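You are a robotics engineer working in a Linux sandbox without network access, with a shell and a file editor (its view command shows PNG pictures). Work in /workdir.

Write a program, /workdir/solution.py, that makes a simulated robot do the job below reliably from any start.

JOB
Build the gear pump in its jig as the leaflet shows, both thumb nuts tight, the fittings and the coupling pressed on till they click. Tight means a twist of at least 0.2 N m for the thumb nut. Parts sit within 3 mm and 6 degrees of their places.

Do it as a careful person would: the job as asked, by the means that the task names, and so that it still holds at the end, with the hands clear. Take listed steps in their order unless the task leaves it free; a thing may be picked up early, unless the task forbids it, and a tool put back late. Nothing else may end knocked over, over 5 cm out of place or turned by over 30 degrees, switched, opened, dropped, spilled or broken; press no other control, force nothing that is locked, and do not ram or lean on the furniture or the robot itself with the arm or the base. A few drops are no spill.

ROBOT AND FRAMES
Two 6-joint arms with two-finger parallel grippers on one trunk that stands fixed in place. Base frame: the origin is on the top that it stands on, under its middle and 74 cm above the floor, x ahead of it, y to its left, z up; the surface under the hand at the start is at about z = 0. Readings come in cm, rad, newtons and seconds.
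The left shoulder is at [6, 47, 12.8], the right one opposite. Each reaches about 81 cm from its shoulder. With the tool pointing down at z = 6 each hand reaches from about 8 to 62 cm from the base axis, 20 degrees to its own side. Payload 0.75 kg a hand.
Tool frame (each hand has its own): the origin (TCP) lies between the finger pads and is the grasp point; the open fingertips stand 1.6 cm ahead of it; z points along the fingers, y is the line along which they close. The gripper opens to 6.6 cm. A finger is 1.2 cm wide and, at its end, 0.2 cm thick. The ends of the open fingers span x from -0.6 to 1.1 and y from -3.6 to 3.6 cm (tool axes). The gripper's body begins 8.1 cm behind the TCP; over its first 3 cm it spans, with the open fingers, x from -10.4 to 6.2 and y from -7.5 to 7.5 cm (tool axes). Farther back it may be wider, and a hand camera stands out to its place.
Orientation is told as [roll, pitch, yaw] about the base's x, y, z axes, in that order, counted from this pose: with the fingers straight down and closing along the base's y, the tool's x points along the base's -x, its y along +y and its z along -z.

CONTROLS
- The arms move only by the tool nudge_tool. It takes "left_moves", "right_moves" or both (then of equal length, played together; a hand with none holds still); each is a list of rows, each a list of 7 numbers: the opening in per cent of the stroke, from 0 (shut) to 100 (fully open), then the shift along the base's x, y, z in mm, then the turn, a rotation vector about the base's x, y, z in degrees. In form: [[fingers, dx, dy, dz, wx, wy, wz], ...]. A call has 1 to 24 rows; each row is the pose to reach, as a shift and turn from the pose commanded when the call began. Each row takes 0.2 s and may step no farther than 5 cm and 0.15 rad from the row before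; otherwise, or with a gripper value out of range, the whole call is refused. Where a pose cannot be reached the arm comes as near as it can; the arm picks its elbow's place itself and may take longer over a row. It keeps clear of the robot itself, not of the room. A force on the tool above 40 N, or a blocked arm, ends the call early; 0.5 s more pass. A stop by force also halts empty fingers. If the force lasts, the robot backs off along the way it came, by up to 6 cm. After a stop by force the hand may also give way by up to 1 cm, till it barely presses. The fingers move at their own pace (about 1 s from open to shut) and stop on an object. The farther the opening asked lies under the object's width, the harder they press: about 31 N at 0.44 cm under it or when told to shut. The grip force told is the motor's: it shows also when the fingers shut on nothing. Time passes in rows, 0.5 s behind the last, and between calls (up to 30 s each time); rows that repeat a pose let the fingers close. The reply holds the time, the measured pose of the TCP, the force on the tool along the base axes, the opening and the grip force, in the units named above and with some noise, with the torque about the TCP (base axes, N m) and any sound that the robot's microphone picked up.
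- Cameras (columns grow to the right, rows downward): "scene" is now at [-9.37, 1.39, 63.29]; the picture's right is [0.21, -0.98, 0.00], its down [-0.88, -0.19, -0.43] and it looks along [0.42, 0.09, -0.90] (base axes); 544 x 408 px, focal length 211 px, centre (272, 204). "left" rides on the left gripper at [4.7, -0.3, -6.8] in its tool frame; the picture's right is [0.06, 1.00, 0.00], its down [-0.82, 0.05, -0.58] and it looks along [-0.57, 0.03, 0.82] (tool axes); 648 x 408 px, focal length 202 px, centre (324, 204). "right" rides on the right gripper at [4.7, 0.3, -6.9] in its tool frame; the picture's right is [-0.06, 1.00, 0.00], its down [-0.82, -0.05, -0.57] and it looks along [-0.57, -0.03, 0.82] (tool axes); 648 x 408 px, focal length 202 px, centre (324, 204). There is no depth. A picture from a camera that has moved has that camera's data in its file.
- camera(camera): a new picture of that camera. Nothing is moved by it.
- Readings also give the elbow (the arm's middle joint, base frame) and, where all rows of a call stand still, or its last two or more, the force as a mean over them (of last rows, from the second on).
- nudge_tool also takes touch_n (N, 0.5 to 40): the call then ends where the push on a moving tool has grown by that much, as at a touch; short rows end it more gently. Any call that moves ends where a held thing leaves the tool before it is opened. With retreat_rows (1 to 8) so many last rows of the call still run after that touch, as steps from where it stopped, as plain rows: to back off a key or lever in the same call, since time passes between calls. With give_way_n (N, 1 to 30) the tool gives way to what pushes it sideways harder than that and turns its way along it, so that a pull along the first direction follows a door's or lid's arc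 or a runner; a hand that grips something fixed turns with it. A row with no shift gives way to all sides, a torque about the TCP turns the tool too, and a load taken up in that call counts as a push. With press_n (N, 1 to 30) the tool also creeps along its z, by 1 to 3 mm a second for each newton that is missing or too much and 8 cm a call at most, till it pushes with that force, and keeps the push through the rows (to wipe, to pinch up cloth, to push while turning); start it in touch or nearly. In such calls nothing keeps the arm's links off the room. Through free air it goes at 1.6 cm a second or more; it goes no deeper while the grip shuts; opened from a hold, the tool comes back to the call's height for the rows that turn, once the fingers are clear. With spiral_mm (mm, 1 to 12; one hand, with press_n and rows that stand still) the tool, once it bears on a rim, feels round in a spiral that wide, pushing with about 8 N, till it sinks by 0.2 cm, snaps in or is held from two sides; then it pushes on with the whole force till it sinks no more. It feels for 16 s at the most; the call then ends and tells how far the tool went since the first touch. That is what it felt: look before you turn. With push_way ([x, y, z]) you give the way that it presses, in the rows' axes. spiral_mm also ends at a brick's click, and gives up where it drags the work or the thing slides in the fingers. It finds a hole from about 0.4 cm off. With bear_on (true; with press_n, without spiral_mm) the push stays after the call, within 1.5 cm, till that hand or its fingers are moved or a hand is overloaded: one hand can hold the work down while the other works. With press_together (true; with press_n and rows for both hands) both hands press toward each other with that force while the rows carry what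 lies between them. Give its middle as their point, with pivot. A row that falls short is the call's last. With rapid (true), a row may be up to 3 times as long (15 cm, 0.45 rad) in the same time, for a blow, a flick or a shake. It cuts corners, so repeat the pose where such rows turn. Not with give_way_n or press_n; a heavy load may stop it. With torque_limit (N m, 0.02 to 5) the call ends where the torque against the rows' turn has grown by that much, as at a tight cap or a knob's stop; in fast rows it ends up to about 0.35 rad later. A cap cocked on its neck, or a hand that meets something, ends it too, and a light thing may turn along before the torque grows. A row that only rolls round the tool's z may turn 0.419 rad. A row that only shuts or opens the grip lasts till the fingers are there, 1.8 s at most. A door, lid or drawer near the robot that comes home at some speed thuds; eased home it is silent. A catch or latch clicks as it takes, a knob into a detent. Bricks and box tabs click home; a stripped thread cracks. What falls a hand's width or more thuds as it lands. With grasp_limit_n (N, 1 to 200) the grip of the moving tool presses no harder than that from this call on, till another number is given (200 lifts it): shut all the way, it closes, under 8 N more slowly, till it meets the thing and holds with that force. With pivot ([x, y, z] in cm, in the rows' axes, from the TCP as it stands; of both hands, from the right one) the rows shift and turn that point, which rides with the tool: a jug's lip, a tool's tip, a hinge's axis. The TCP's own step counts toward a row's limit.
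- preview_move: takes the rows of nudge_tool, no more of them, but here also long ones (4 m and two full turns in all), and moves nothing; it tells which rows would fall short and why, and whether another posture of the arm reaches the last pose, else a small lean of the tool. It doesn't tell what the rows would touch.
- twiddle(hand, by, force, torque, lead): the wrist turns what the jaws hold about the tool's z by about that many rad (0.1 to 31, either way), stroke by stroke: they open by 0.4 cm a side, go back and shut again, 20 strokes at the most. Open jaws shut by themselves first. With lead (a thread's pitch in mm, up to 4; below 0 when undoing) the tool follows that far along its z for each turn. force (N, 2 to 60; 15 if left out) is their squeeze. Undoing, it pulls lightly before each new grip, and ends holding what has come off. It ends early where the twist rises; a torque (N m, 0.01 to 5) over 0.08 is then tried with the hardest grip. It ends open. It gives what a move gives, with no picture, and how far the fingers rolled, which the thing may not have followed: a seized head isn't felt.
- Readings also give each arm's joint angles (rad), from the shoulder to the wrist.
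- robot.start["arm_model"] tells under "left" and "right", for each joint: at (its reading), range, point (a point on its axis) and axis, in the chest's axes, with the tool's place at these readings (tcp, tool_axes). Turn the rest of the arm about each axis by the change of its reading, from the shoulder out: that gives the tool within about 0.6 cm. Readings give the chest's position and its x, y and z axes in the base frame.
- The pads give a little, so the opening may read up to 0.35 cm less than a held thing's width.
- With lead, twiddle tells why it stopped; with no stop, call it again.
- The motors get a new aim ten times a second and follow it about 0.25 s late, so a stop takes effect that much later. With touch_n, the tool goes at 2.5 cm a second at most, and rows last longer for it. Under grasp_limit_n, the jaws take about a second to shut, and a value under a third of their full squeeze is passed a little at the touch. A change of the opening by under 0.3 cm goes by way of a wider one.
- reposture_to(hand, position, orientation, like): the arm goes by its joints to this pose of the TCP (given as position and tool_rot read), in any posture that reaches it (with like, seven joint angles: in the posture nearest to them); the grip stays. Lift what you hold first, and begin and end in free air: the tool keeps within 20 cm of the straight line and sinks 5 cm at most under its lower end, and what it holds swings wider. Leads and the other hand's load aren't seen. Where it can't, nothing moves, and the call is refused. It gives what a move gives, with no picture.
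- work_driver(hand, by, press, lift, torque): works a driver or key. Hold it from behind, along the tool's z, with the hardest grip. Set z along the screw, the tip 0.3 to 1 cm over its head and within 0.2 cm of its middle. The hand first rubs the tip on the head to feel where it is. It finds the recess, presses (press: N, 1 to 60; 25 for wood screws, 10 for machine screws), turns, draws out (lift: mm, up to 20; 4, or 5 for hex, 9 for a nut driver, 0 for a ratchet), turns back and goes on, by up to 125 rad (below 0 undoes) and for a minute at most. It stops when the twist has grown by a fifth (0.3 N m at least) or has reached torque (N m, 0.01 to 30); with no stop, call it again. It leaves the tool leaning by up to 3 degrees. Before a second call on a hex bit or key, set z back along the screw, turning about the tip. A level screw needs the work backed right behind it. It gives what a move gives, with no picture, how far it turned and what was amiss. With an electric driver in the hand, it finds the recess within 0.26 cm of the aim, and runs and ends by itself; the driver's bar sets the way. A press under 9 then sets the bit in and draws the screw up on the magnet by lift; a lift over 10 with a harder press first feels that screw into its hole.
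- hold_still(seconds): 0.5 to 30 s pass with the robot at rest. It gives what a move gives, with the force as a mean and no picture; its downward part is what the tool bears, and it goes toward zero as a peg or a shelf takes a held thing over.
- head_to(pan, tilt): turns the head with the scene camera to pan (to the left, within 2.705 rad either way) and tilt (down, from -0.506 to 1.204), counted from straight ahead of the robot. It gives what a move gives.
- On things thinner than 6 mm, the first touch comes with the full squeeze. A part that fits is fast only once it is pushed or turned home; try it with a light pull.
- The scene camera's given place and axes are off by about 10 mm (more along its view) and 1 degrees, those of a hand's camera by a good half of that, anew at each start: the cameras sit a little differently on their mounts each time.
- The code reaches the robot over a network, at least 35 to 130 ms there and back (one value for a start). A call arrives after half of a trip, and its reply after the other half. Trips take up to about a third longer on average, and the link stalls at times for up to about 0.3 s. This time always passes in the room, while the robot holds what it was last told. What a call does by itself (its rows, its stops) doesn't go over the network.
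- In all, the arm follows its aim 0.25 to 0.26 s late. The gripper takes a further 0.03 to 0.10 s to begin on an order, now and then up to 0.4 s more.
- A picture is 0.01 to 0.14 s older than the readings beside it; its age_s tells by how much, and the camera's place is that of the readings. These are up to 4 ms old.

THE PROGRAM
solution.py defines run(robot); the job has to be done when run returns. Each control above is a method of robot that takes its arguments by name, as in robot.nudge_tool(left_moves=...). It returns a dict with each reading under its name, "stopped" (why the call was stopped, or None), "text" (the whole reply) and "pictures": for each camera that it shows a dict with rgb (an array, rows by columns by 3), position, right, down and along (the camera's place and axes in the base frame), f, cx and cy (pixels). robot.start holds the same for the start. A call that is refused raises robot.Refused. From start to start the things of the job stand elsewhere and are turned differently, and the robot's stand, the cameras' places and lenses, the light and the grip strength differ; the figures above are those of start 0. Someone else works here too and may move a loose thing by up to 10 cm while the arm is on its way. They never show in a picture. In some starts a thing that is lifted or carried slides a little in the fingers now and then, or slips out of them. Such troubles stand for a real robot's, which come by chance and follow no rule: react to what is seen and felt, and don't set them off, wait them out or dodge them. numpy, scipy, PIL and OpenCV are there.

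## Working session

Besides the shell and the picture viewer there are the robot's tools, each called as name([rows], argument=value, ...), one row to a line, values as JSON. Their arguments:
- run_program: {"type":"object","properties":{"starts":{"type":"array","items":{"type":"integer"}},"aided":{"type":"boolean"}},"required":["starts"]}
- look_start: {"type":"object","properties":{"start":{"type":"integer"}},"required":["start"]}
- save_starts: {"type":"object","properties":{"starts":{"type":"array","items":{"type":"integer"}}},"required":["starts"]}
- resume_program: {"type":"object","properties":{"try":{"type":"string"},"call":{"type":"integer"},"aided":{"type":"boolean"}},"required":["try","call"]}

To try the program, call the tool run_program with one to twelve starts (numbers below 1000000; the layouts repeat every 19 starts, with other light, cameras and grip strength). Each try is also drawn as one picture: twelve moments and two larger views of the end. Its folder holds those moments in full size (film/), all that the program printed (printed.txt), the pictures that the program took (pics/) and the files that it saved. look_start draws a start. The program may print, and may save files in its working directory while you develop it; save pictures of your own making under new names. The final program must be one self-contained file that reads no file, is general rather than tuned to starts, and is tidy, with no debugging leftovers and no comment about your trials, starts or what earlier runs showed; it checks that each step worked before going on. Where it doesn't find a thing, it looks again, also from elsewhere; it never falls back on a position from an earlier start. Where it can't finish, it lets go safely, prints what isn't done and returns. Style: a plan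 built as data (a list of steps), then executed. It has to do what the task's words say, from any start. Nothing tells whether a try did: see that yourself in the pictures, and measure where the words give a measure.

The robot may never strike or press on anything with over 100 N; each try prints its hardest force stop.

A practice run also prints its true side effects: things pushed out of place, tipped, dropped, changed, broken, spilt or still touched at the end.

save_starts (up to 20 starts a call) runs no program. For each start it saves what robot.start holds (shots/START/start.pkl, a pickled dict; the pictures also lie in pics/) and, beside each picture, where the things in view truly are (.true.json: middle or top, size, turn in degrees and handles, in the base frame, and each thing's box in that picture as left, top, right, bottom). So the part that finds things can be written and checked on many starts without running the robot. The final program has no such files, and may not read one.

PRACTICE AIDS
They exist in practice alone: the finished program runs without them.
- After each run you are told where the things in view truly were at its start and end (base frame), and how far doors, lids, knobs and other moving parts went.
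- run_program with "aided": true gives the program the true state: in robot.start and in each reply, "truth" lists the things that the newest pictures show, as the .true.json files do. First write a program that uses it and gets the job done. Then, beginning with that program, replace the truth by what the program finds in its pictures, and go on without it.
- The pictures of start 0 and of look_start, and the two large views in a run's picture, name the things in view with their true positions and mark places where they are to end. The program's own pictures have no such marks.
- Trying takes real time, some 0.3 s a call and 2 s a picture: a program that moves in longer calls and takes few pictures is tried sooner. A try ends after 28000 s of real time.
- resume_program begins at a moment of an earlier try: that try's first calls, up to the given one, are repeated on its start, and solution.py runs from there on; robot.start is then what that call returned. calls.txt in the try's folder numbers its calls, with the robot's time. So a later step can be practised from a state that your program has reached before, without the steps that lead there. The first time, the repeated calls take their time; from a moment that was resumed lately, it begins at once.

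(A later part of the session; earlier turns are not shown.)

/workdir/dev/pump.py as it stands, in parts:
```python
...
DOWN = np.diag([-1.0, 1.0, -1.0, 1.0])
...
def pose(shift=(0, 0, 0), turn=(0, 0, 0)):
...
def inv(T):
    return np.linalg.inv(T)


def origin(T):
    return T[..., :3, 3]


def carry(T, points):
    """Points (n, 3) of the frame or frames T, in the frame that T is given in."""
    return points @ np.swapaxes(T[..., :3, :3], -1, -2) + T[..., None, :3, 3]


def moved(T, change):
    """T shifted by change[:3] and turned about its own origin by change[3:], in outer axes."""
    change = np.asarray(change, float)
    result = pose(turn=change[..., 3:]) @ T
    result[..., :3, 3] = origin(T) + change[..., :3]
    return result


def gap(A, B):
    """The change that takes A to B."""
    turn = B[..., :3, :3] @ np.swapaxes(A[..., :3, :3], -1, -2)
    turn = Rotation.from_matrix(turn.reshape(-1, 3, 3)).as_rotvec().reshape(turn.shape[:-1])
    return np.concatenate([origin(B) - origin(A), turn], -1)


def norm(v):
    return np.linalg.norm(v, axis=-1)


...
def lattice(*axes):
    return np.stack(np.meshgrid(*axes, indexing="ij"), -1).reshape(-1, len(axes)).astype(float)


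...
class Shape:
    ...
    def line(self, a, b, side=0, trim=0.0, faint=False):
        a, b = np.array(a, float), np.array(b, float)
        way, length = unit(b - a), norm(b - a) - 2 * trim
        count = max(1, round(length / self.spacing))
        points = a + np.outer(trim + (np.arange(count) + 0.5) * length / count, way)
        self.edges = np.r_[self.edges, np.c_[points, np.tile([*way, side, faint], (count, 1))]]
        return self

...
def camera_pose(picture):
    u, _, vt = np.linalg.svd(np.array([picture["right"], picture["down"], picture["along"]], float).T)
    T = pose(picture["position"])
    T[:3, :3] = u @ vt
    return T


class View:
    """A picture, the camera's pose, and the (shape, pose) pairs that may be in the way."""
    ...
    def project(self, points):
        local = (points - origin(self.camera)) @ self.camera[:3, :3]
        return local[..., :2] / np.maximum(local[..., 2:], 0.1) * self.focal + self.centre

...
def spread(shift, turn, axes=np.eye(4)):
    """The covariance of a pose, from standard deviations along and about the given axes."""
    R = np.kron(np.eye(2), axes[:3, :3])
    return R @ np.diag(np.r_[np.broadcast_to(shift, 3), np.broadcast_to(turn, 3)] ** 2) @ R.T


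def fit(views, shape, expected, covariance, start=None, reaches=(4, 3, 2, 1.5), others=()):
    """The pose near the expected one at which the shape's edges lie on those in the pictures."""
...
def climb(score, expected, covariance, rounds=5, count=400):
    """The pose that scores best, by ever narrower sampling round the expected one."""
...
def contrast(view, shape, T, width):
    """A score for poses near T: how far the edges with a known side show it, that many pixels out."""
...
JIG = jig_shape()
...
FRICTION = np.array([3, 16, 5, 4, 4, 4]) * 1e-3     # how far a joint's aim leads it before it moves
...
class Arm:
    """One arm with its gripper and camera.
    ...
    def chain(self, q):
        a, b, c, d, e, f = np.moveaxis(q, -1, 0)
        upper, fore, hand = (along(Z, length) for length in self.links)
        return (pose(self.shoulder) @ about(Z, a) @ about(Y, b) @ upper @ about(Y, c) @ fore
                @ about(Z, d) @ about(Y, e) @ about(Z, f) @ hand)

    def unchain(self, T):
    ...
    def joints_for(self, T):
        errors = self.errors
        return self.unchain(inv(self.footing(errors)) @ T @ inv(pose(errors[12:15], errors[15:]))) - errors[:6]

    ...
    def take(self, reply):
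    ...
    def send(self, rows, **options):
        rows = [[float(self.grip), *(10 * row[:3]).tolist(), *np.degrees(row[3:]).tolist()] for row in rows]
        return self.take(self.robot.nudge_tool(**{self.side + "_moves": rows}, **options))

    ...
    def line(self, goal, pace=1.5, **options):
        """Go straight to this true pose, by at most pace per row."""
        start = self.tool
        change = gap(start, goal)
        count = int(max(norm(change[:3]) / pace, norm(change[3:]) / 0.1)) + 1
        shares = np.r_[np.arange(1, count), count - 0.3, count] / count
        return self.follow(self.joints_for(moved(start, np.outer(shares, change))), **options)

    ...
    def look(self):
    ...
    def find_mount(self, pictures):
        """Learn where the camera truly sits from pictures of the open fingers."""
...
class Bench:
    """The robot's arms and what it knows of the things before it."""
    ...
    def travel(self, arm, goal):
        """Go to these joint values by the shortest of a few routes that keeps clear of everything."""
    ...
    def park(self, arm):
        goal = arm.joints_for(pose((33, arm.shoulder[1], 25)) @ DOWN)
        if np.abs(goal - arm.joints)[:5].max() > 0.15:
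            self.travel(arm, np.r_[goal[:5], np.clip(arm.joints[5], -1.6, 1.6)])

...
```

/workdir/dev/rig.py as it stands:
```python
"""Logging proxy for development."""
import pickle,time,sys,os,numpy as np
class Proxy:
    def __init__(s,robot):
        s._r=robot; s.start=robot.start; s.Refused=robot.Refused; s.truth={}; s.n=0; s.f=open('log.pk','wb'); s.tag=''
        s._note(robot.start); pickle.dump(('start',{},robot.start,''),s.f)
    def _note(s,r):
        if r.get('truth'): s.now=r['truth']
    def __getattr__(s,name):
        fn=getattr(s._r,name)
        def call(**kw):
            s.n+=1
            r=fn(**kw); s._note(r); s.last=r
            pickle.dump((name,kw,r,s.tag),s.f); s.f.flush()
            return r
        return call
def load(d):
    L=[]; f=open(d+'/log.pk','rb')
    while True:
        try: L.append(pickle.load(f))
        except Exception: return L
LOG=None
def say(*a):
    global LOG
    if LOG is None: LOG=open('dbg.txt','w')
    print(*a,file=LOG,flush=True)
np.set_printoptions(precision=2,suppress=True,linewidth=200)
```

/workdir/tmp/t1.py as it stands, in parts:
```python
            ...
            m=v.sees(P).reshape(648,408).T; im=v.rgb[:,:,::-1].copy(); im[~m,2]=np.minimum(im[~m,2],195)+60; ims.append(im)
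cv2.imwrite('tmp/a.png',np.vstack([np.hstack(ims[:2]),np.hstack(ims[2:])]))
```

```bash
cd /workdir; cat > tmp/t2.py <<'E'
import sys,pickle,time; sys.path.insert(0,'/workdir/dev')
from pump import *
import rig
np.set_printoptions(precision=1,suppress=True,linewidth=200,formatter={'float':lambda x:'%6.1f'%x})
L=rig.load(sys.argv[1])
class R: pass
r=R(); r.start=L[0][2]
A={h:Arm(r,h) for h in('left','right')}
cmd={h:A[h].told.copy() for h in A}
n=0
for name,kw,rep,tag in L[1:]:
    if name=='nudge_tool':
        h='left' if 'left_moves' in kw else 'right'; a=A[h]; row=np.array(kw[h+'_moves'][-1][1:])
        q0=a.unchain(cmd[h]); j0=a.joints; cmd[h]=moved(cmd[h],np.r_[row[:3]/10,np.radians(row[3:])]); q1=a.unchain(cmd[h]); a.take(rep)
        if '|' in tag and len(kw[h+'_moves'])<6:
            n+=1
            if int(sys.argv[2])<=n<int(sys.argv[3]): print(tag[-9:],len(kw[h+'_moves']),'cmd',(q1-q0)*1000,'got',(a.joints-j0)*1000,'lead',(q1-a.joints)*1000, np.array(rep[h+'_joint angles'])[[0,1,3]]*1000/1.534)
    elif name=='camera' and kw['camera']!='scene' and '|' in tag and int(sys.argv[2])<=n<int(sys.argv[3]):
        a=A[kw['camera']]; print('     camera joints - read',(a.unchain(camera_pose(rep['pictures'][a.side])@inv(a.told_mount))-a.joints)*1000)
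E
python tmp/t2.py runs/009_start16 0 60
```

```text
     camera joints - read [   0.4   -1.0    1.1    0.5    0.8   -0.3]
tting|low 4 cmd [ -20.2  -84.4  204.9  -12.2 -141.1  -20.9] got [ -20.8  -42.8  180.8   -3.4 -137.8  -17.1] lead [  -2.7  -23.2   -8.7   -3.1    7.7   -5.9] [ 864.4  286.8  942.0]
tting|low 3 cmd [   7.1   44.6   48.5   -7.8  -59.8   -4.1] got [   5.1    8.0   45.8  -14.1  -56.6   -2.6] lead [  -0.7   13.4   -6.1    3.2    4.5   -7.3] [ 861.1  291.4  972.6]
tting|low 2 cmd [  -0.0    6.2    0.0   -2.2    0.0   13.7] got [  -0.7    5.7    6.5    1.2   -5.2    3.1] lead [  -0.1   13.9  -12.6   -0.3    9.7    3.3] [ 861.1  296.0  975.9]
tting|low 2 cmd [   0.0    0.0    0.0   -2.1   -4.2    1.5] got [  -0.3    2.3    0.4   -1.0   -3.2    5.2] lead [   0.2   11.6  -13.0   -1.5    8.7   -0.5] [ 861.1  297.3  975.9]
tting|low 2 cmd [   0.0    0.0    0.0    0.0   -2.7  -12.4] got [   0.3    0.7   -0.0   -1.8   -2.0   -5.0] lead [  -0.1   10.9  -13.0    0.3    7.9   -7.8] [ 861.1  297.9  975.9]
tting|low 2 cmd [  -0.0    0.0    0.0    0.0   -1.0   -0.0] got [  -0.0    0.1    0.2    0.0   -0.3   -1.0] lead [  -0.1   10.8  -13.2    0.3    7.3   -6.8] [ 861.1  297.9  975.9]
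tting|low 2 cmd [   0.0    0.0    0.0   -0.0   -1.0    0.0] got [  -0.1    0.1    0.9   -0.8   -5.4   -3.6] lead [   0.1   10.6  -14.1    1.1   11.6   -3.2] [ 861.1  297.9  977.2]
tting|low 2 cmd [   0.0    0.0    0.0    0.0    0.0   14.3] got [   0.1    0.1    0.5   -0.1   -0.4    7.2] lead [  -0.0   10.5  -14.6    1.2   12.0    4.0] [ 861.1  297.9  977.2]
     camera joints - read [   0.1    0.1    0.2   -0.1    1.5   -0.0]
ting|side 3 cmd [   7.1   72.7   38.6   59.0  -65.5  -67.9] got [   1.6   34.9   41.2   56.1  -66.2  -54.9] lead [   0.2   17.1   -5.6   15.7    7.0  -22.7] [ 934.2   85.4 1358.5]
ting|side 2 cmd [   0.0    4.9   -0.0    5.2   -3.7  -14.9] got [  -0.6    7.8    1.7   17.9   -5.8  -32.1] lead [   0.7   14.3   -7.3    2.9    9.0   -5.5] [ 934.2   90.0 1359.8]
ting|side 2 cmd [   0.0    0.0    0.0    0.0   -2.4    0.0] got [   0.4    1.2   -0.1   -0.3    1.3   -0.6] lead [   0.4   13.1   -7.2    3.3    5.3   -4.9] [ 934.2   91.3 1359.8]
ting|side 2 cmd [   0.0    0.0    0.0  -12.7   -4.3   17.5] got [  -0.1   -0.3    2.3   -0.5   -5.6    2.7] lead [   0.5   13.4   -9.5   -9.0    6.6    9.8] [ 934.2   91.3 1359.8]
ting|side 2 cmd [   0.0   -0.0   -0.0    0.0   -2.5    2.5] got [   0.9    0.9   -0.9  -14.6   -0.0   19.8] lead [  -0.4   12.5   -8.6    5.7    4.1   -7.4] [ 934.2   91.3 1360.5]
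ting|side 2 cmd [   0.0    0.0    0.0   18.2   -2.3  -20.4] got [   1.6   -0.0    1.1    3.5   -5.8   -3.4] lead [  -2.1   12.6   -9.7   20.3    7.5  -24.4] [ 931.6   91.3 1360.5]
ting|side 2 cmd [   0.0   -0.0    0.0    2.3   -0.0   -3.9] got [   1.4   -0.1    1.1   -2.8   -2.5    2.7] lead [  -3.5   12.7  -10.8   25.4   10.0  -31.1] [ 931.6   91.3 1360.5]
     camera joints - read [  -0.9   -1.1    1.3   -0.5    2.0    0.0]
     camera joints - read [   0.7    0.8   -1.4    0.4    3.1    0.3]
 gear|low 5 cmd [ -70.9   49.9   95.2  -36.4 -152.3 -306.4] got [ -75.2   50.4   76.8  -29.4 -136.9 -316.0] lead [   9.8   12.5    6.1  -23.0  -14.1   16.4] [1005.9   75.0 1296.0]
 gear|low 3 cmd [  10.8   36.8   35.9   -5.7  -69.8   17.6] got [   2.2   34.7   37.9    0.8  -72.0    0.6] lead [  18.4   14.5    4.2  -29.5  -11.9   33.4] [1003.3   97.8 1320.1]
     camera joints - read [   1.8    0.0   -0.2   -1.8    1.1    2.9]
gear|side 3 cmd [  -6.1   85.0   20.7   52.7  -51.0  -77.2] got [ -11.4   54.0   24.8   55.8  -46.8  -81.0] lead [   9.7   19.1   -3.9   -9.1  -13.4   10.3] [1253.6   51.5 1458.9]
gear|side 2 cmd [   0.0    0.0    0.0   10.0   -4.6  -11.7] got [   1.5    3.7   -0.1    1.9   -2.5   -3.5] lead [   8.3   15.4   -3.8   -1.0  -15.4    2.0] [1253.6   53.5 1458.9]
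gear|side 2 cmd [  -4.3   -0.0    0.0   14.0    0.0  -16.4] got [  -3.8    0.5    0.2   25.0   -7.3  -27.0] lead [   7.7   15.0   -4.1  -12.0   -8.1   12.6] [1256.2   53.5 1459.6]
gear|side 2 cmd [  -2.2   -0.0    5.6    0.0    0.0   -1.2] got [  -1.8    0.2    7.7    3.1   -1.0   -4.1] lead [   7.3   14.7   -6.1  -15.0   -7.1   15.4] [1256.2   53.5 1464.1]
gear|side 2 cmd [  -1.5    0.0    0.0    0.0   -0.0   -1.3] got [   0.3   -0.2    0.8   -0.8   -1.0    0.5] lead [   5.5   15.0   -6.9  -14.2   -6.2   13.7] [1256.2   54.8 1464.1]
gear|side 2 cmd [  -2.2    0.0   -0.0    3.0    0.0   -3.8] got [  -1.1    0.6   -0.4    0.1   -0.1   -0.2] lead [   4.3   14.3   -6.5  -11.4   -6.0   10.1] [1257.5   54.8 1464.1]
gear|side 2 cmd [  -0.0    0.0    0.0    1.2    0.0   -1.6] got [  -0.5    0.6   -0.9   -1.1    1.8    1.3] lead [   4.8   13.8   -5.6   -9.0   -7.8    7.2] [1257.5   54.8 1464.1]
     camera joints - read [  -0.1   -2.1    2.8   -2.3   -1.6    0.9]
over|high 3 cmd [  -0.3   19.2   45.6   -0.2  -54.8    0.5] got [   2.7   14.8   36.3   -1.0  -58.8   -0.0] lead [  10.7    3.5   14.0  -21.8  -26.6   13.9] [ 513.0  167.5 1083.4]
     camera joints - read [   2.6    1.4   -2.3    0.4    1.5    1.7]
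cover|low 4 cmd [ -43.4  113.9  -44.4   -7.9  -90.9  -27.6] got [ -37.7  114.0  -29.2   -7.5  -91.0  -28.6] lead [   5.1    3.4   -1.2  -22.2  -26.6   14.8] [ 538.5  242.5 1063.9]
cover|low 3 cmd [   8.5   30.3   30.0    0.4  -54.2   10.8] got [   1.8   29.4   16.2   -0.3  -51.2    3.9] lead [  11.8    4.3   12.7  -21.5  -29.5   21.7] [ 537.2  260.8 1075.0]
cover|low 2 cmd [   1.0    0.0    5.4    0.0   -4.9    0.0] got [   2.4    2.1    1.5   -0.1   -3.5    2.6] lead [  10.3    2.3   16.6  -21.4  -30.9   19.1] [ 535.9  262.7 1075.0]
cover|low 2 cmd [  -0.0   -0.0    2.2   -2.8   -0.0    0.0] got [  -0.6    1.2    4.8    0.8   -1.9   -0.9] lead [  10.9    1.1   14.0  -25.0  -29.0   20.0] [ 534.6  262.7 1079.5]
cover|low 2 cmd [   0.0    0.0   -0.0   -2.4   -2.5    0.0] got [   0.6    1.1    1.6   -5.1   -2.9    1.2] lead [  10.4   -0.1   12.4  -22.3  -28.6   18.8] [ 534.6  264.0 1079.5]
cover|low 2 cmd [   0.0   -0.0    0.0    0.0   -2.8    0.0] got [  -0.2    0.7    0.3    0.5   -0.1   -0.4] lead [  10.6   -0.8   12.1  -22.7  -31.3   19.2] [ 534.6  264.0 1080.8]
cover|low 2 cmd [   0.0    0.0   -0.0   -0.0   -3.5    0.0] got [   0.4    0.2   -0.0   -0.5   -1.1    0.6] lead [  10.2   -1.0   12.1  -22.2  -33.7   18.5] [ 534.6  264.0 1080.8]
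cover|low 2 cmd [   0.0    0.0    0.0    0.0   -2.5    0.0] got [   0.3    2.3   -0.1    0.4    0.9    0.1] lead [   9.9   -3.4   12.2  -22.6  -37.1   18.4] [ 534.6  266.0 1080.8]
     camera joints - read [   2.7    1.3   -2.2   -0.5   -0.0    2.9]
over|side 3 cmd [   8.7   37.1   19.7    9.1  -30.9  -38.7] got [  -0.1   38.5    8.1   12.7  -21.3  -32.0] lead [  12.9    3.8    1.7  -11.1  -16.2    0.7] [ 706.6  397.0  902.2]
over|side 2 cmd [   0.0   -0.0    1.6    1.9    0.0   -2.2] got [   1.7    1.0    0.3    0.3   -1.5    0.1] lead [  11.2    2.8    3.0   -9.4  -14.7   -1.6] [ 705.3  398.3  902.2]
over|side 2 cmd [   0.0    0.0    0.0    0.0   -0.0   -0.6] got [   1.1   -0.3    1.0    1.1   -1.7   -1.2] lead [  10.1    3.1    2.0  -10.5  -13.0   -1.0] [ 704.0  398.3  902.2]
over|side 2 cmd [   0.0    0.0    0.0  -12.8    0.0    0.0] got [   0.4   -1.5    4.2   -6.9   -3.7   -1.8] lead [   9.7    4.6   -2.2  -16.4   -9.3    0.8] [ 704.0  398.3  903.5]
over|side 2 cmd [   0.0    0.0    0.0    0.0    0.0   10.9] got [   0.1    5.8   -2.2   -0.3    3.0    2.2] lead [   9.6   -1.2   -0.0  -16.2  -12.3    9.5] [ 704.0  401.6  903.5]
over|side 2 cmd [   0.0    0.0    0.0   -0.0   -2.8    0.0] got [   0.7    1.0    1.5   -0.7   -1.4    0.6] lead [   8.9   -2.2   -1.6  -15.5  -13.7    9.0] [ 704.0  401.6  903.5]
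over|side 2 cmd [   0.0    0.0  -24.7   -0.0   23.6    4.6] got [   0.5    1.4  -18.7   -1.0   20.6    7.6] lead [   8.3   -3.6   -7.5  -14.5  -10.6    5.9] [ 704.0  402.9  891.8]
     camera joints - read [   0.9    1.6   -1.3    0.9   -1.3    0.2]
     camera joints - read [   3.5    0.6   -0.7   -3.9    0.8    5.5]
using|low 5 cmd [ -92.4  121.8   55.6   -5.6 -118.4  184.4] got [ -84.2   82.7   61.8   -8.0 -118.4  181.7] lead [   7.1   21.1    0.1  -23.0  -11.1   26.5] [ 618.0   44.3 1340.3]
using|low 3 cmd [   0.7   45.4   22.6   -0.7  -66.7    7.8] got [  -0.2   45.8   26.9   -1.9  -72.5    7.1] lead [   8.0   20.7   -4.1  -21.8   -5.2   27.1] [ 618.0   75.0 1357.2]
using|low 2 cmd [  -0.0    0.0    0.0   -0.0   -1.8    0.0] got [  -0.5    2.3   -0.4    0.2    2.1    1.5] lead [   8.5   18.4   -3.8  -21.9   -9.1   25.7] [ 618.0   76.3 1357.2]
using|low 2 cmd [   0.0   -0.0    0.0   -0.0   -4.4    0.0] got [  -0.1    0.4    1.1   -0.0   -1.5    0.0] lead [   8.6   17.9   -4.8  -21.9  -12.1   25.7] [ 618.0   76.3 1357.2]
using|low 2 cmd [   0.0    0.0    0.0    0.0   -5.0    0.0] got [  -0.7    0.5    0.2   -0.8  -13.8   -2.2] lead [   9.2   17.4   -5.1  -21.1   -3.3   27.8] [ 618.0   77.6 1358.5]
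using|low 2 cmd [  -0.0    0.0   -0.0   13.5   16.1   -0.0] got [   1.2    0.7    0.9    4.2    9.6   10.8] lead [   8.0   16.7   -5.9  -11.8    3.1   17.1] [ 618.0   77.6 1358.5]
using|low 2 cmd [   0.0    0.0    0.0    0.0   -0.0  -19.8] got [   0.1    0.1    0.7    0.2    0.9  -11.9] lead [   7.9   16.6   -6.6  -12.0    2.2    9.2] [ 618.0   77.6 1358.5]
using|low 2 cmd [   0.0   -0.0    0.0   -0.0  -13.5    0.0] got [  -0.1   -0.5    0.6    4.9   -2.5  -11.0] lead [   8.0   17.1   -7.2  -16.9   -8.8   20.2] [ 618.0   77.6 1359.8]
     camera joints - read [   1.5    1.2   -1.5   -0.4    1.4    2.1]
sing|side 3 cmd [  -0.4   44.5   27.9   32.8  -56.1  -63.1] got [  -3.0   44.9   27.5   31.7  -51.2  -62.7] lead [   9.0   14.5   -2.4  -10.2  -15.8    5.8] [ 880.7   71.7 1427.0]
sing|side 2 cmd [   0.0    1.3    0.0    4.9   -2.2   -5.4] got [  -0.9    0.9    2.1    5.6   -6.2  -11.4] lead [   9.9   15.0   -4.5  -10.9  -11.8   11.8] [ 882.0   73.0 1427.6]
sing|side 2 cmd [  -0.0    0.0    0.0    2.2   -0.0   -0.0] got [   0.7    3.2   -0.6   -0.7    0.2    1.4] lead [   9.2   11.8   -3.8   -8.0  -12.0   10.4] [ 882.0   73.7 1427.6]
sing|side 2 cmd [   0.0   -0.0    0.0    2.9    0.0    0.0] got [  -1.1    0.0    1.3    2.9   -0.5   -1.4] lead [  10.2   11.7   -5.1   -8.0  -11.5   11.8] [ 882.0   73.7 1427.6]
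sing|side 2 cmd [  -0.0    0.0    0.0    2.6    0.0   -1.0] got [  -0.0    0.8   -0.3    4.7    1.2   -1.9] lead [  10.3   10.9   -4.8  -10.0  -12.6   12.6] [ 882.0   73.7 1427.6]
sing|side 2 cmd [  -1.2    0.0   -0.0    0.0    0.0   -1.6] got [   0.6   -1.1    1.1   -0.3   -1.7    2.4] lead [   8.5   11.9   -5.9   -9.7  -11.0    8.6] [ 882.0   75.0 1428.9]
sing|side 2 cmd [  -1.2    0.0    0.0    0.0    0.0   -3.3] got [  -1.3   -0.0    0.6    3.8   -0.9   -9.5] lead [   8.6   12.0   -6.5  -13.4  -10.0   14.8] [ 882.7   75.0 1428.9]
     camera joints - read [   0.3    1.6   -1.0   -0.5    0.6    0.8]
     camera joints - read [   4.2    1.2   -1.3    0.6    0.2    3.4]
 gear|low 5 cmd [ -45.8  168.8   31.2   10.5 -173.3  232.9] got [ -46.4  136.5   39.8   11.9 -168.4  216.7] lead [  11.3    5.7   18.4  -18.8  -33.5   27.0] [ 342.2 -105.0 1408.7]
 gear|low 3 cmd [  15.5   32.9   31.5  -16.5  -68.8   11.1] got [   9.4   34.9   28.0  -12.8  -67.7    9.7] lead [  17.4    3.7   21.9  -22.5  -34.7   28.4] [ 337.7  -82.1 1427.0]
 gear|low 2 cmd [   3.2    0.0    2.3    0.0    0.0    6.4] got [   5.4    1.0    4.2   -0.1   -0.5    5.5] lead [  15.1    2.7   20.0  -22.4  -34.2   29.3] [ 334.4  -82.1 1430.2]
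 gear|low 2 cmd [   0.0    0.0    0.0   -2.9   -2.6    4.6] got [  -0.1   -1.2    2.0    0.9   -3.5    0.5] lead [  15.2    3.9   17.9  -26.3  -33.3   33.4] [ 333.1  -82.1 1431.6]
```

```bash
cd /workdir; cat >> dev/rig.py <<'E'
def start_no():
    return int(os.path.basename(os.getcwd()).split('start')[1])
def all_truth(n):
    import json; th={}
    for c in ['scene','right','left']:
        for t in json.load(open(f'/workdir/shots/{n%19}/pics/000_{c}.true.json'))['things']: th[(t['name'],round(t['centre'][0]),round(t['centre'][1]))]=t
    return th
E
cp solution.py dev/collect.py
cat > solution.py <<'E'
import sys; sys.path.insert(0,'/workdir/dev')
import pump, rig, pickle, time
from pump import *
from rig import say
def run(robot):
    np.set_printoptions(precision=1,suppress=True,linewidth=250,formatter={'float':lambda x:'%5.1f'%x})
    robot=rig.Proxy(robot); b=Bench(robot)
    b.jig=pose((*[t for t in robot.now if t['name']=='pump base'][0]['centre'][:2],0))
    b.park(b.arms[0]); a=b.arms[1]; a.find_mount([a.lens])
    T=pose(origin(b.jig)+[1,0,14])@DOWN; b.travel(a,a.joints_for(T)); 
    v=a.look(); cov=spread(1,0.05); f=fit([v],JIG,b.jig,cov,climb(contrast(v,JIG,b.jig,6),b.jig,cov,count=1500),(6,4,3,2,1.5)); jig=f.pose
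    def play(Q):
        P=a.chain(np.array([a.aim,*Q])); r=a.send(gap(P[0],P[1:])); a.aim=Q[-1]; return np.array(r['right_joint angles'])[[0,1,3,4,5,6]]
    d=np.array([1,1,1,1,-1,1])*1e-3
    for name,det in (('plain',None),('shoulder',np.array([0,-0.014,0,0,0,0])),('all',-FRICTION*np.sign(d))):
        play([a.aim-50*d]); play([a.aim+25*d,a.aim+50*d]); out=[]; q0=a.aim
        for k in range(24):
            q=q0+k*d; out.append(play([q] if det is None else [q+det,q]))
        say(name); say(((np.array(out)-out[0])*1000).T); play([q0])
    out=[]; q0=a.aim; play([q0-50*d]); play([q0])
    for k in range(24):
        q=q0+k*d*0.7; play([q+[0,-0.014,0,0,0,0],q]); told=a.told; j=a.reply['right_joint angles']; v=a.look(); told2=a.chain(v.joints)
        f=fit([v],JIG,jig,cov); true=jig@inv(f.pose)@a.tool
        a.take(robot.hold_still(seconds=0.5))
        out.append(np.r_[origin(true),origin(told),origin(told2),origin(a.told),np.array(j)[[0,1,3,4,5,6]]*100])
    say('true, tool reading, camera reading, tool again, joints'); say((np.array(out)-out[0])*10)
    print('ok')
E
```

```text
(no output)
```

run_program(starts=[16], aided=true)

```text
start 16: the program crashed; ended at 5 s after 4 calls; force stops 0; side effects: none; picture: runs/010_start16/film.png
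truly, at the start (base frame, cm): idler axle middle [12.6, 35.6, 1.9], turned 56.0 degrees; drive gear middle [30.6, 32.3, 3.1], turned -155.0 degrees; idler gear middle [6.8, 11.8, 0.7], turned -101.0 degrees; gear housing middle [25.4, 19.3, 0.8], turned -91.0 degrees; pump cover middle [35.4, 14.3, 0.6], turned -121.0 degrees; flanged bush middle [23.1, -20.8, 1.0], turned -24.0 degrees; small washer middle [13.0, -5.5, 1.4], turned -91.0 degrees; small washer middle [13.0, -10.7, 1.4], turned -91.0 degrees; inlet fitting middle [17.0, 1.8, 1.6], turned 84.0 degrees; outlet fitting middle [26.9, -37.4, 1.6], turned 104.0 degrees; thumb nut middle [28.7, -23.3, 1.2], turned -146.0 degrees; thumb nut middle [9.0, -26.1, 1.2], turned 140.0 degrees; drive coupling middle [34.4, -0.7, 1.5], turned 37.0 degrees; pump base middle [26.5, -6.0, 3.8], turned -90.0 degrees; pump leaflet middle [52.9, -10.4, 13.3], turned -91.0 degrees; shaft block middle [16.7, 18.4, 0.9], turned -96.0 degrees
truly, at the end (base frame, cm): idler axle middle [12.6, 35.6, 1.9], turned 56.0 degrees; drive gear middle [30.6, 32.3, 3.1], turned -155.0 degrees; idler gear middle [6.8, 11.8, 0.7], turned -101.0 degrees; gear housing middle [25.4, 19.3, 0.8], turned -91.0 degrees; pump cover middle [35.4, 14.3, 0.6], turned -121.0 degrees; flanged bush middle [23.1, -20.8, 1.0], turned -24.0 degrees; small washer middle [13.0, -5.5, 1.4], turned -91.0 degrees; small washer middle [13.0, -10.7, 1.4], turned -91.0 degrees; inlet fitting middle [17.0, 1.8, 1.6], turned 84.0 degrees; outlet fitting middle [26.9, -37.4, 1.6], turned 104.0 degrees; thumb nut middle [28.7, -23.3, 1.2], turned -146.0 degrees; thumb nut middle [9.0, -26.1, 1.2], turned 140.0 degrees; drive coupling middle [34.4, -0.7,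 1.5], turned 37.0 degrees; pump base middle [26.5, -6.0, 3.8], turned -90.0 degrees; ribbed rest middle [13.0, -8.1, 0.6], turned -91.0 degrees; pump leaflet middle [52.9, -10.4, 13.3], turned -91.0 degrees
Traceback (most recent call last):
  File "solution.py", line 16, in run
    play([a.aim-50*d]); play([a.aim+25*d,a.aim+50*d]); out=[]; q0=a.aim
    ~~~~^^^^^^^^^^^^^^
  File "solution.py", line 13, in play
    P=a.chain(np.array([a.aim,*Q])); r=a.send(gap(P[0],P[1:])); a.aim=Q[-1]; return np.array(r['right_joint angles'])[[0,1,3,4,5,6]]
                                       ~~~~~~^^^^^^^^^^^^^^^^^
  File "/workdir/dev/pump.py", line 475, in send
    return self.take(self.robot.nudge_tool(**{self.side + "_moves": rows}, **options))
                     ~~~~~~~~~~~~~~~~~~~~~^^^^^^^^^^^^^^^^^^^^^^^^^^^^^^^^^^^^^^^^^^^
  File "/workdir/dev/rig.py", line 13, in call
    r=fn(**kw); s._note(r); s.last=r
Refused: row 1 steps farther than a row can; nothing moved
```

```bash
cd /workdir; cat runs/010_start16/dbg.txt
```

```text
cat: runs/010_start16/dbg.txt: No such file or directory
```

```bash
cd /workdir; sed -i 's/play(\[a.aim-50\*d\])/play([a.aim-25*d,a.aim-50*d])/; s/play(\[q0-50\*d\]); play(\[q0\])/play([q0-25*d,q0-50*d]); play([q0-25*d,q0])/' solution.py
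```

```text
(no output)
```

run_program(starts=[16], aided=true)

```text
start 16: the program ran to its end; ended at 133 s after 158 calls; force stops 0; side effects: none; picture: runs/011_start16/film.png
truly, at the start (base frame, cm): idler axle middle [12.6, 35.6, 1.9], turned 56.0 degrees; drive gear middle [30.6, 32.3, 3.1], turned -155.0 degrees; idler gear middle [6.8, 11.8, 0.7], turned -101.0 degrees; gear housing middle [25.4, 19.3, 0.8], turned -91.0 degrees; pump cover middle [35.4, 14.3, 0.6], turned -121.0 degrees; flanged bush middle [23.1, -20.8, 1.0], turned -24.0 degrees; small washer middle [13.0, -5.5, 1.4], turned -91.0 degrees; small washer middle [13.0, -10.7, 1.4], turned -91.0 degrees; inlet fitting middle [17.0, 1.8, 1.6], turned 84.0 degrees; outlet fitting middle [26.9, -37.4, 1.6], turned 104.0 degrees; thumb nut middle [28.7, -23.3, 1.2], turned -146.0 degrees; thumb nut middle [9.0, -26.1, 1.2], turned 140.0 degrees; drive coupling middle [34.4, -0.7, 1.5], turned 37.0 degrees; pump base middle [26.5, -6.0, 3.8], turned -90.0 degrees; pump leaflet middle [52.9, -10.4, 13.3], turned -91.0 degrees; shaft block middle [16.7, 18.4, 0.9], turned -96.0 degrees
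truly, at the end (base frame, cm): idler axle middle [12.6, 35.6, 1.9], turned 56.0 degrees; drive gear middle [30.6, 32.3, 3.1], turned -155.0 degrees; idler gear middle [6.8, 11.8, 0.7], turned -101.0 degrees; gear housing middle [25.4, 19.3, 0.8], turned -91.0 degrees; pump cover middle [35.4, 14.3, 0.6], turned -121.0 degrees; flanged bush middle [23.1, -20.8, 1.0], turned -24.0 degrees; small washer middle [13.0, -5.5, 1.4], turned -91.0 degrees; small washer middle [13.0, -10.7, 1.4], turned -91.0 degrees; inlet fitting middle [17.0, 1.8, 1.6], turned 84.0 degrees; outlet fitting middle [26.9, -37.4, 1.6], turned 104.0 degrees; thumb nut middle [28.7, -23.3, 1.2], turned -146.0 degrees; thumb nut middle [9.0, -26.1, 1.2], turned 140.0 degrees; drive coupling middle [34.4, -0.7, 1.5], turned 37.0 degrees; pump base middle [26.5, -6.0, 3.8], turned -90.0 degrees; ribbed rest middle [13.0, -8.1, 0.6], turned -91.0 degrees; pump leaflet middle [52.9, -10.4, 13.3], turned -91.0 degrees
ok
```

```bash
cd /workdir; cat runs/011_start16/dbg.txt
```

```text
plain
[[  0.0   2.0   4.0   6.0   6.0   7.0   9.0  11.0  11.0  11.0  14.0  16.0  16.0  16.0  18.0  20.0  21.0  23.0  23.0  25.0  25.0  25.0  25.0  25.0]
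 [  0.0   2.0   2.0   3.0   3.0   3.0   3.0   3.0   5.0  12.0  14.0  14.0  14.0  14.0  14.0  16.0  17.0  17.0  17.0  17.0  23.0  23.0  23.0  23.0]
 [  0.0   2.0   3.0   5.0   7.0  14.0  14.0  16.0  19.0  19.0  19.0  19.0  19.0  19.0  19.0  19.0  19.0  21.0  24.0  26.0  26.0  28.0  28.0  30.0]
 [  0.0   0.0   0.0   0.0   0.0   0.0   3.0   3.0   3.0   7.0   7.0   7.0   8.0  10.0  10.0  10.0  10.0  10.0  12.0  12.0  22.0  22.0  22.0  22.0]
 [  0.0  -2.0  -4.0  -5.0  -9.0 -16.0 -16.0 -16.0 -19.0 -11.0 -12.0 -16.0 -18.0 -16.0 -18.0 -19.0 -21.0 -21.0 -24.0 -26.0 -26.0 -26.0 -28.0 -30.0]
 [  0.0   2.0   6.0   6.0   7.0   7.0   7.0   9.0   9.0   9.0  11.0  13.0  20.0  21.0  23.0  25.0  25.0  27.0  27.0  28.0  28.0  28.0  28.0  28.0]]
shoulder
[[  0.0   2.0   6.0   6.0   6.0   9.0   9.0   9.0  13.0  13.0  13.0  16.0  16.0  18.0  18.0  18.0  21.0  21.0  23.0  23.0  23.0  25.0  25.0  27.0]
 [  0.0   0.0   0.0   0.0   2.0   4.0   4.0   4.0   9.0   9.0  11.0  11.0  11.0  12.0  12.0  12.0  18.0  19.0  19.0  19.0  21.0  21.0  21.0  21.0]
 [  0.0   4.0   9.0  11.0  12.0  14.0  14.0  18.0  18.0  18.0  18.0  19.0  19.0  19.0  19.0  25.0  25.0  25.0  25.0  25.0  26.0  28.0  32.0  39.0]
 [  0.0   1.0   3.0   1.0   3.0   3.0   7.0   5.0   5.0  10.0  10.0   8.0  10.0  12.0  14.0  17.0  15.0  15.0  17.0  19.0  22.0  21.0  24.0  22.0]
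 [  0.0  -4.0  -5.0 -11.0  -9.0 -12.0 -12.0 -18.0 -12.0 -16.0 -18.0 -18.0 -18.0 -18.0 -19.0 -24.0 -21.0 -26.0 -24.0 -24.0 -24.0 -28.0 -30.0 -33.0]
 [  0.0   1.0   3.0   3.0   8.0  12.0  12.0  12.0  14.0  14.0  14.0  17.0  17.0  19.0  19.0  19.0  21.0  22.0  22.0  24.0  24.0  26.0  26.0  28.0]]
all
[[  0.0   0.0   0.0   1.0   1.0   1.0   3.0   3.0   3.0   5.0   5.0   8.0   8.0   8.0   8.0  10.0  14.0  14.0  14.0  15.0  17.0  17.0  21.0  21.0]
 [  0.0   0.0   0.0   0.0   3.0   5.0   5.0   7.0   7.0   9.0  10.0  10.0  10.0  12.0  14.0  14.0  16.0  17.0  19.0  19.0  21.0  21.0  21.0  23.0]
 [  0.0   2.0   5.0   9.0   9.0   9.0  12.0  12.0  12.0  12.0  14.0  14.0  16.0  17.0  17.0  19.0  19.0  19.0  19.0  21.0  23.0  24.0  28.0  30.0]
 [  0.0   3.0   5.0   3.0   5.0   7.0   5.0   9.0  12.0  10.0  12.0  10.0  12.0  16.0  17.0  17.0  17.0  19.0  23.0  21.0  23.0  24.0  23.0  26.0]
 [  0.0  -2.0  -5.0  -7.0  -7.0  -9.0 -12.0 -12.0 -12.0 -12.0 -12.0 -17.0 -17.0 -17.0 -16.0 -22.0 -19.0 -19.0 -21.0 -22.0 -24.0 -22.0 -31.0 -31.0]
 [  0.0   0.0   0.0   2.0   2.0   2.0   2.0   7.0   7.0   7.0   7.0  10.0  10.0  10.0  10.0  12.0  14.0  16.0  16.0  17.0  17.0  19.0  23.0  23.0]]
true, tool reading, camera reading, tool again, joints
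[[  0.0   0.0   0.0   0.0   0.0   0.0   0.0   0.0   0.0   0.0   0.0   0.0   0.0   0.0   0.0   0.0   0.0   0.0]
 [  0.2   0.0  -1.0   0.3  -0.1  -0.8  -0.2   0.1  -1.2  -0.7   0.5  -0.7   0.0   0.0   3.0  -1.0  -3.0   0.0]
 [ -0.9   0.2  -1.9  -0.6   0.1  -1.4  -0.9   0.5  -1.9  -1.3   0.3  -1.9   2.0   2.0   3.0   0.0  -3.0   2.0]
 [ -1.5  -0.1  -2.5  -1.4  -0.3  -2.2  -1.3   0.1  -2.5  -1.4  -0.1  -1.9   2.0   3.0   2.0   2.0   0.0   2.0]
 [ -2.9   0.4  -2.8  -2.4   0.5  -2.4  -2.5   0.7  -2.8  -2.4   0.8  -2.4   5.0   3.0   2.0   0.0   2.0   5.0]
 [ -2.6   1.6  -3.5  -2.2   1.7  -3.1  -2.6   1.7  -3.3  -2.8   1.2  -3.0   7.0   5.0   3.0   0.0  -5.0   5.0]
 [ -3.0   0.9  -3.8  -2.6   0.9  -3.5  -2.5   1.3  -3.7  -2.7   1.0  -3.4   7.0   5.0   3.0   0.0  -2.0   5.0]
 [ -3.5   1.0  -4.3  -3.2   1.2  -4.0  -3.2   1.3  -4.1  -3.2   1.3  -3.7   7.0   7.0   3.0   2.0  -2.0   5.0]
 [ -3.3   0.8  -4.6  -3.0   0.9  -4.3  -3.1   1.0  -4.5  -2.9   1.2  -4.1   7.0   7.0   3.0   2.0  -2.0   5.0]
 [ -3.6   1.2  -6.1  -3.1   1.3  -5.7  -3.4   1.7  -6.0  -3.1   1.6  -5.5   7.0  10.0   5.0   4.0  -3.0  11.0]
 [ -4.4   1.9  -6.5  -3.8   2.2  -6.1  -4.1   2.4  -6.2  -4.0   2.4  -5.8   9.0  10.0   5.0   2.0  -5.0  12.0]
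 [ -4.4   2.2  -6.7  -4.0   2.5  -6.3  -4.6   2.5  -6.5  -4.7   2.5  -5.9  11.0  12.0   5.0   2.0  -7.0  14.0]
 [ -5.3   2.1  -7.7  -5.0   2.4  -7.3  -5.2   2.6  -7.5  -5.0   2.6  -7.1  11.0  14.0   3.0   6.0  -3.0  14.0]
 [ -5.1   2.4  -9.1  -4.8   2.6  -8.7  -5.0   2.9  -8.9  -4.8   2.8  -8.6  11.0  14.0   9.0   7.0  -9.0  14.0]
 [ -5.8   2.0  -9.6  -5.5   2.4  -9.2  -5.5   2.6  -9.6  -6.0   2.6  -9.1  11.0  14.0   9.0   6.0  -9.0  16.0]
 [ -6.4   2.5 -10.0  -6.3   2.8  -9.7  -6.3   3.2  -9.9  -7.0   2.4  -9.2  12.0  16.0  10.0   7.0 -10.0  16.0]
 [ -6.9   2.6 -10.0  -6.6   3.1  -9.5  -6.6   3.3  -9.8  -6.6   3.4  -9.4  12.0  16.0   9.0   9.0  -9.0  16.0]
 [ -7.8   2.8 -10.3  -7.6   3.4  -9.8  -7.7   3.7 -10.2  -7.6   3.6  -9.5  16.0  16.0  10.0   7.0  -9.0  19.0]
 [ -8.4   2.5 -10.4  -8.1   3.1 -10.2  -8.4   3.3 -10.6  -8.2   3.2  -9.8  16.0  16.0  10.0   9.0  -7.0  19.0]
 [ -8.2   3.5 -11.2  -8.1   4.2 -11.0  -8.1   4.1 -11.2  -8.0   4.2 -10.8  16.0  17.0  12.0  11.0 -12.0  19.0]
 [ -8.8   3.1 -11.6  -8.6   3.9 -11.3  -8.6   4.2 -11.3  -8.6   4.1 -11.0  16.0  17.0  12.0  13.0 -10.0  19.0]
 [ -8.9   3.0 -11.7  -8.8   3.6 -11.4  -8.8   3.8 -11.6  -8.8   3.9 -11.0  18.0  17.0  12.0  11.0  -9.0  19.0]
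 [ -9.0   3.4 -12.3  -9.0   4.2 -11.7  -9.1   4.5 -12.5  -9.2   4.4 -11.7  18.0  19.0  10.0  11.0 -10.0  19.0]
 [ -9.0   3.5 -12.7  -8.9   4.2 -12.2  -8.7   4.5 -12.7  -8.9   4.3 -12.2  18.0  21.0  10.0  11.0 -10.0  19.0]]
```

```bash
cd /workdir; cat > tmp/t3.py <<'E'
import sys,pickle,time; sys.path.insert(0,'/workdir/dev')
from pump import *
V=pickle.load(open(sys.argv[1]+'/views.pkl','rb')); ims=[]
for d in V:
    if d['tag']=='high' or 'cover' in d['name'] or 'housing' in d['name']: continue
    v=View(d['pic'],d['camera']); c=d['p']-[0,0,d['t']['size'][2]/2]; u=v.project(c[None])[0]
    r=int(max(d['t']['size'])*0.62*v.focal/norm(c-origin(v.camera)))+8
    im=cv2.getRectSubPix(v.rgb[:,:,::-1].copy(),(2*r,2*r),tuple(np.round(u)+.5))
    im=cv2.resize(im[::-1,::-1],(380,380),interpolation=cv2.INTER_CUBIC); cv2.putText(im,d['name']+' '+d['tag'],(5,20),0,0.6,(0,0,255),2); ims.append(im)
while len(ims)%5: ims.append(ims[0]*0)
cv2.imwrite('tmp/a.png',np.vstack([np.hstack(ims[i:i+5]) for i in range(0,len(ims),5)]))
E
python tmp/t3.py runs/009_start16
```

```text
(no output)
```

View /workdir/tmp/a.png

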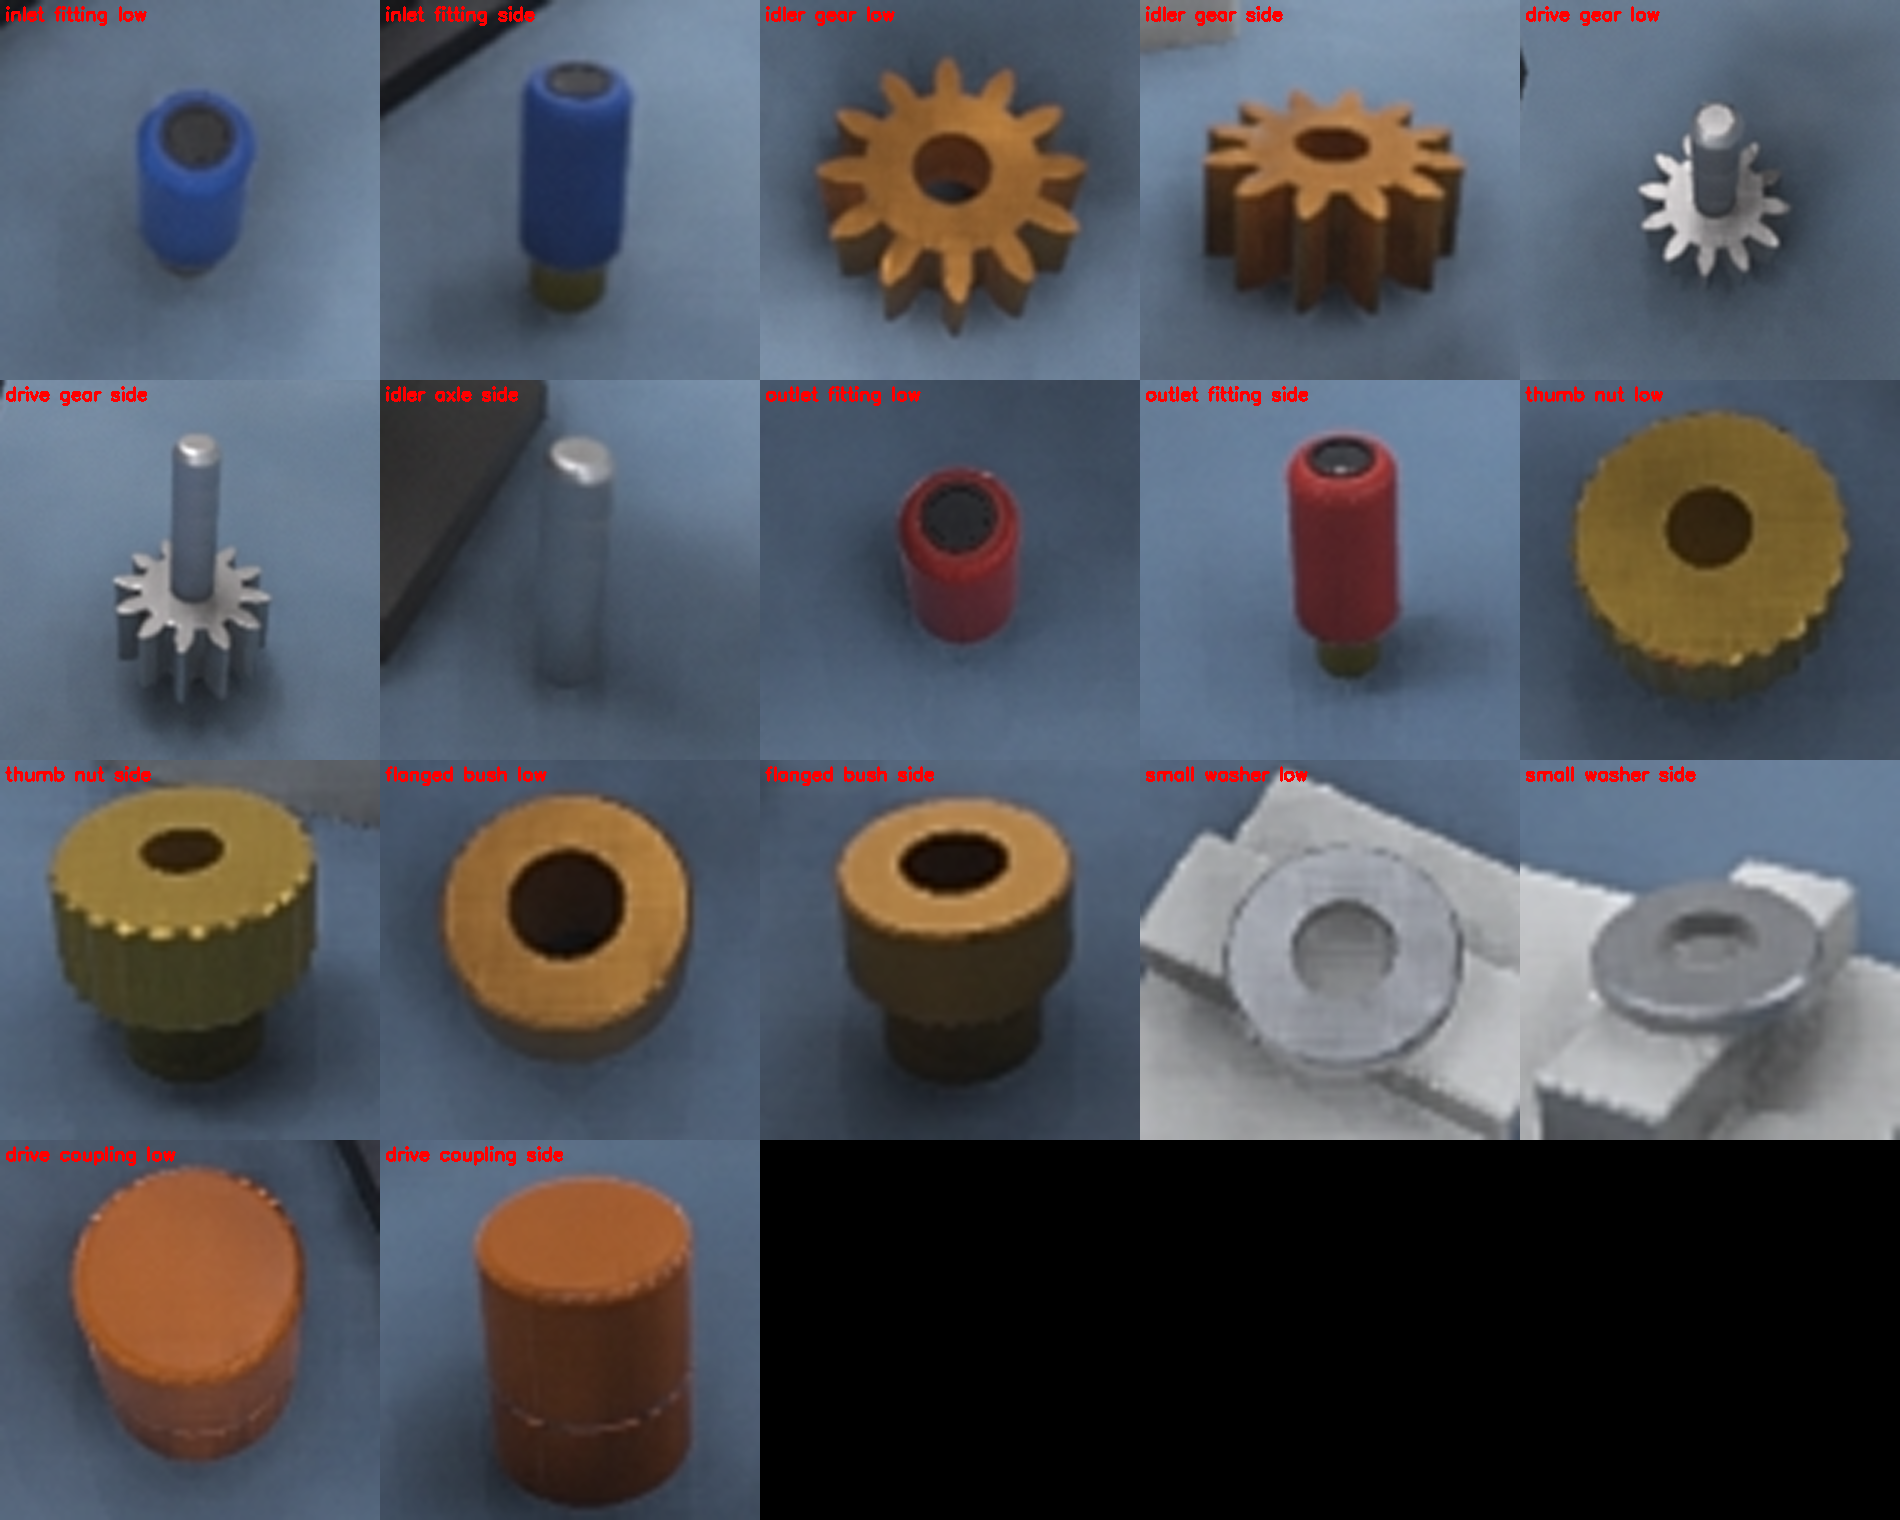

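```bash
cd /workdir; cat > tmp/t4.py <<'E'
import sys,pickle,time; sys.path.insert(0,'/workdir/dev')
from pump import *
V=pickle.load(open(sys.argv[1]+'/views.pkl','rb')); ims=[]
S=60
for d in V:
    if not('cover' in d['name'] or 'housing' in d['name']) or d['tag']=='side': continue
    v=View(d['pic'],d['camera']); T=pose(d['p'],Z*np.radians(d['t']['yaw']+90))
    g=lattice(np.arange(3.5,-3.5,-1/S),np.arange(7.5,-7.5,-1/S),[0]); u=v.project(carry(T,g)).reshape(7*S,15*S,2).astype(np.float32)
    im=cv2.remap(v.rgb[:,:,::-1].copy(),u[...,0],u[...,1],cv2.INTER_CUBIC)
    for k in range(-7,8): cv2.line(im,(int((7.5-k)*S),0),(int((7.5-k)*S),12),(0,0,255)); 
    for k in range(-3,4): cv2.line(im,(0,int((3.5-k)*S)),(12,int((3.5-k)*S)),(0,0,255))
    ims.append(im)
cv2.imwrite('tmp/a.png',np.vstack([np.hstack(ims[i:i+2]) for i in range(0,len(ims),2)]))
E
python tmp/t4.py runs/009_start16
```

```text
(no output)
```

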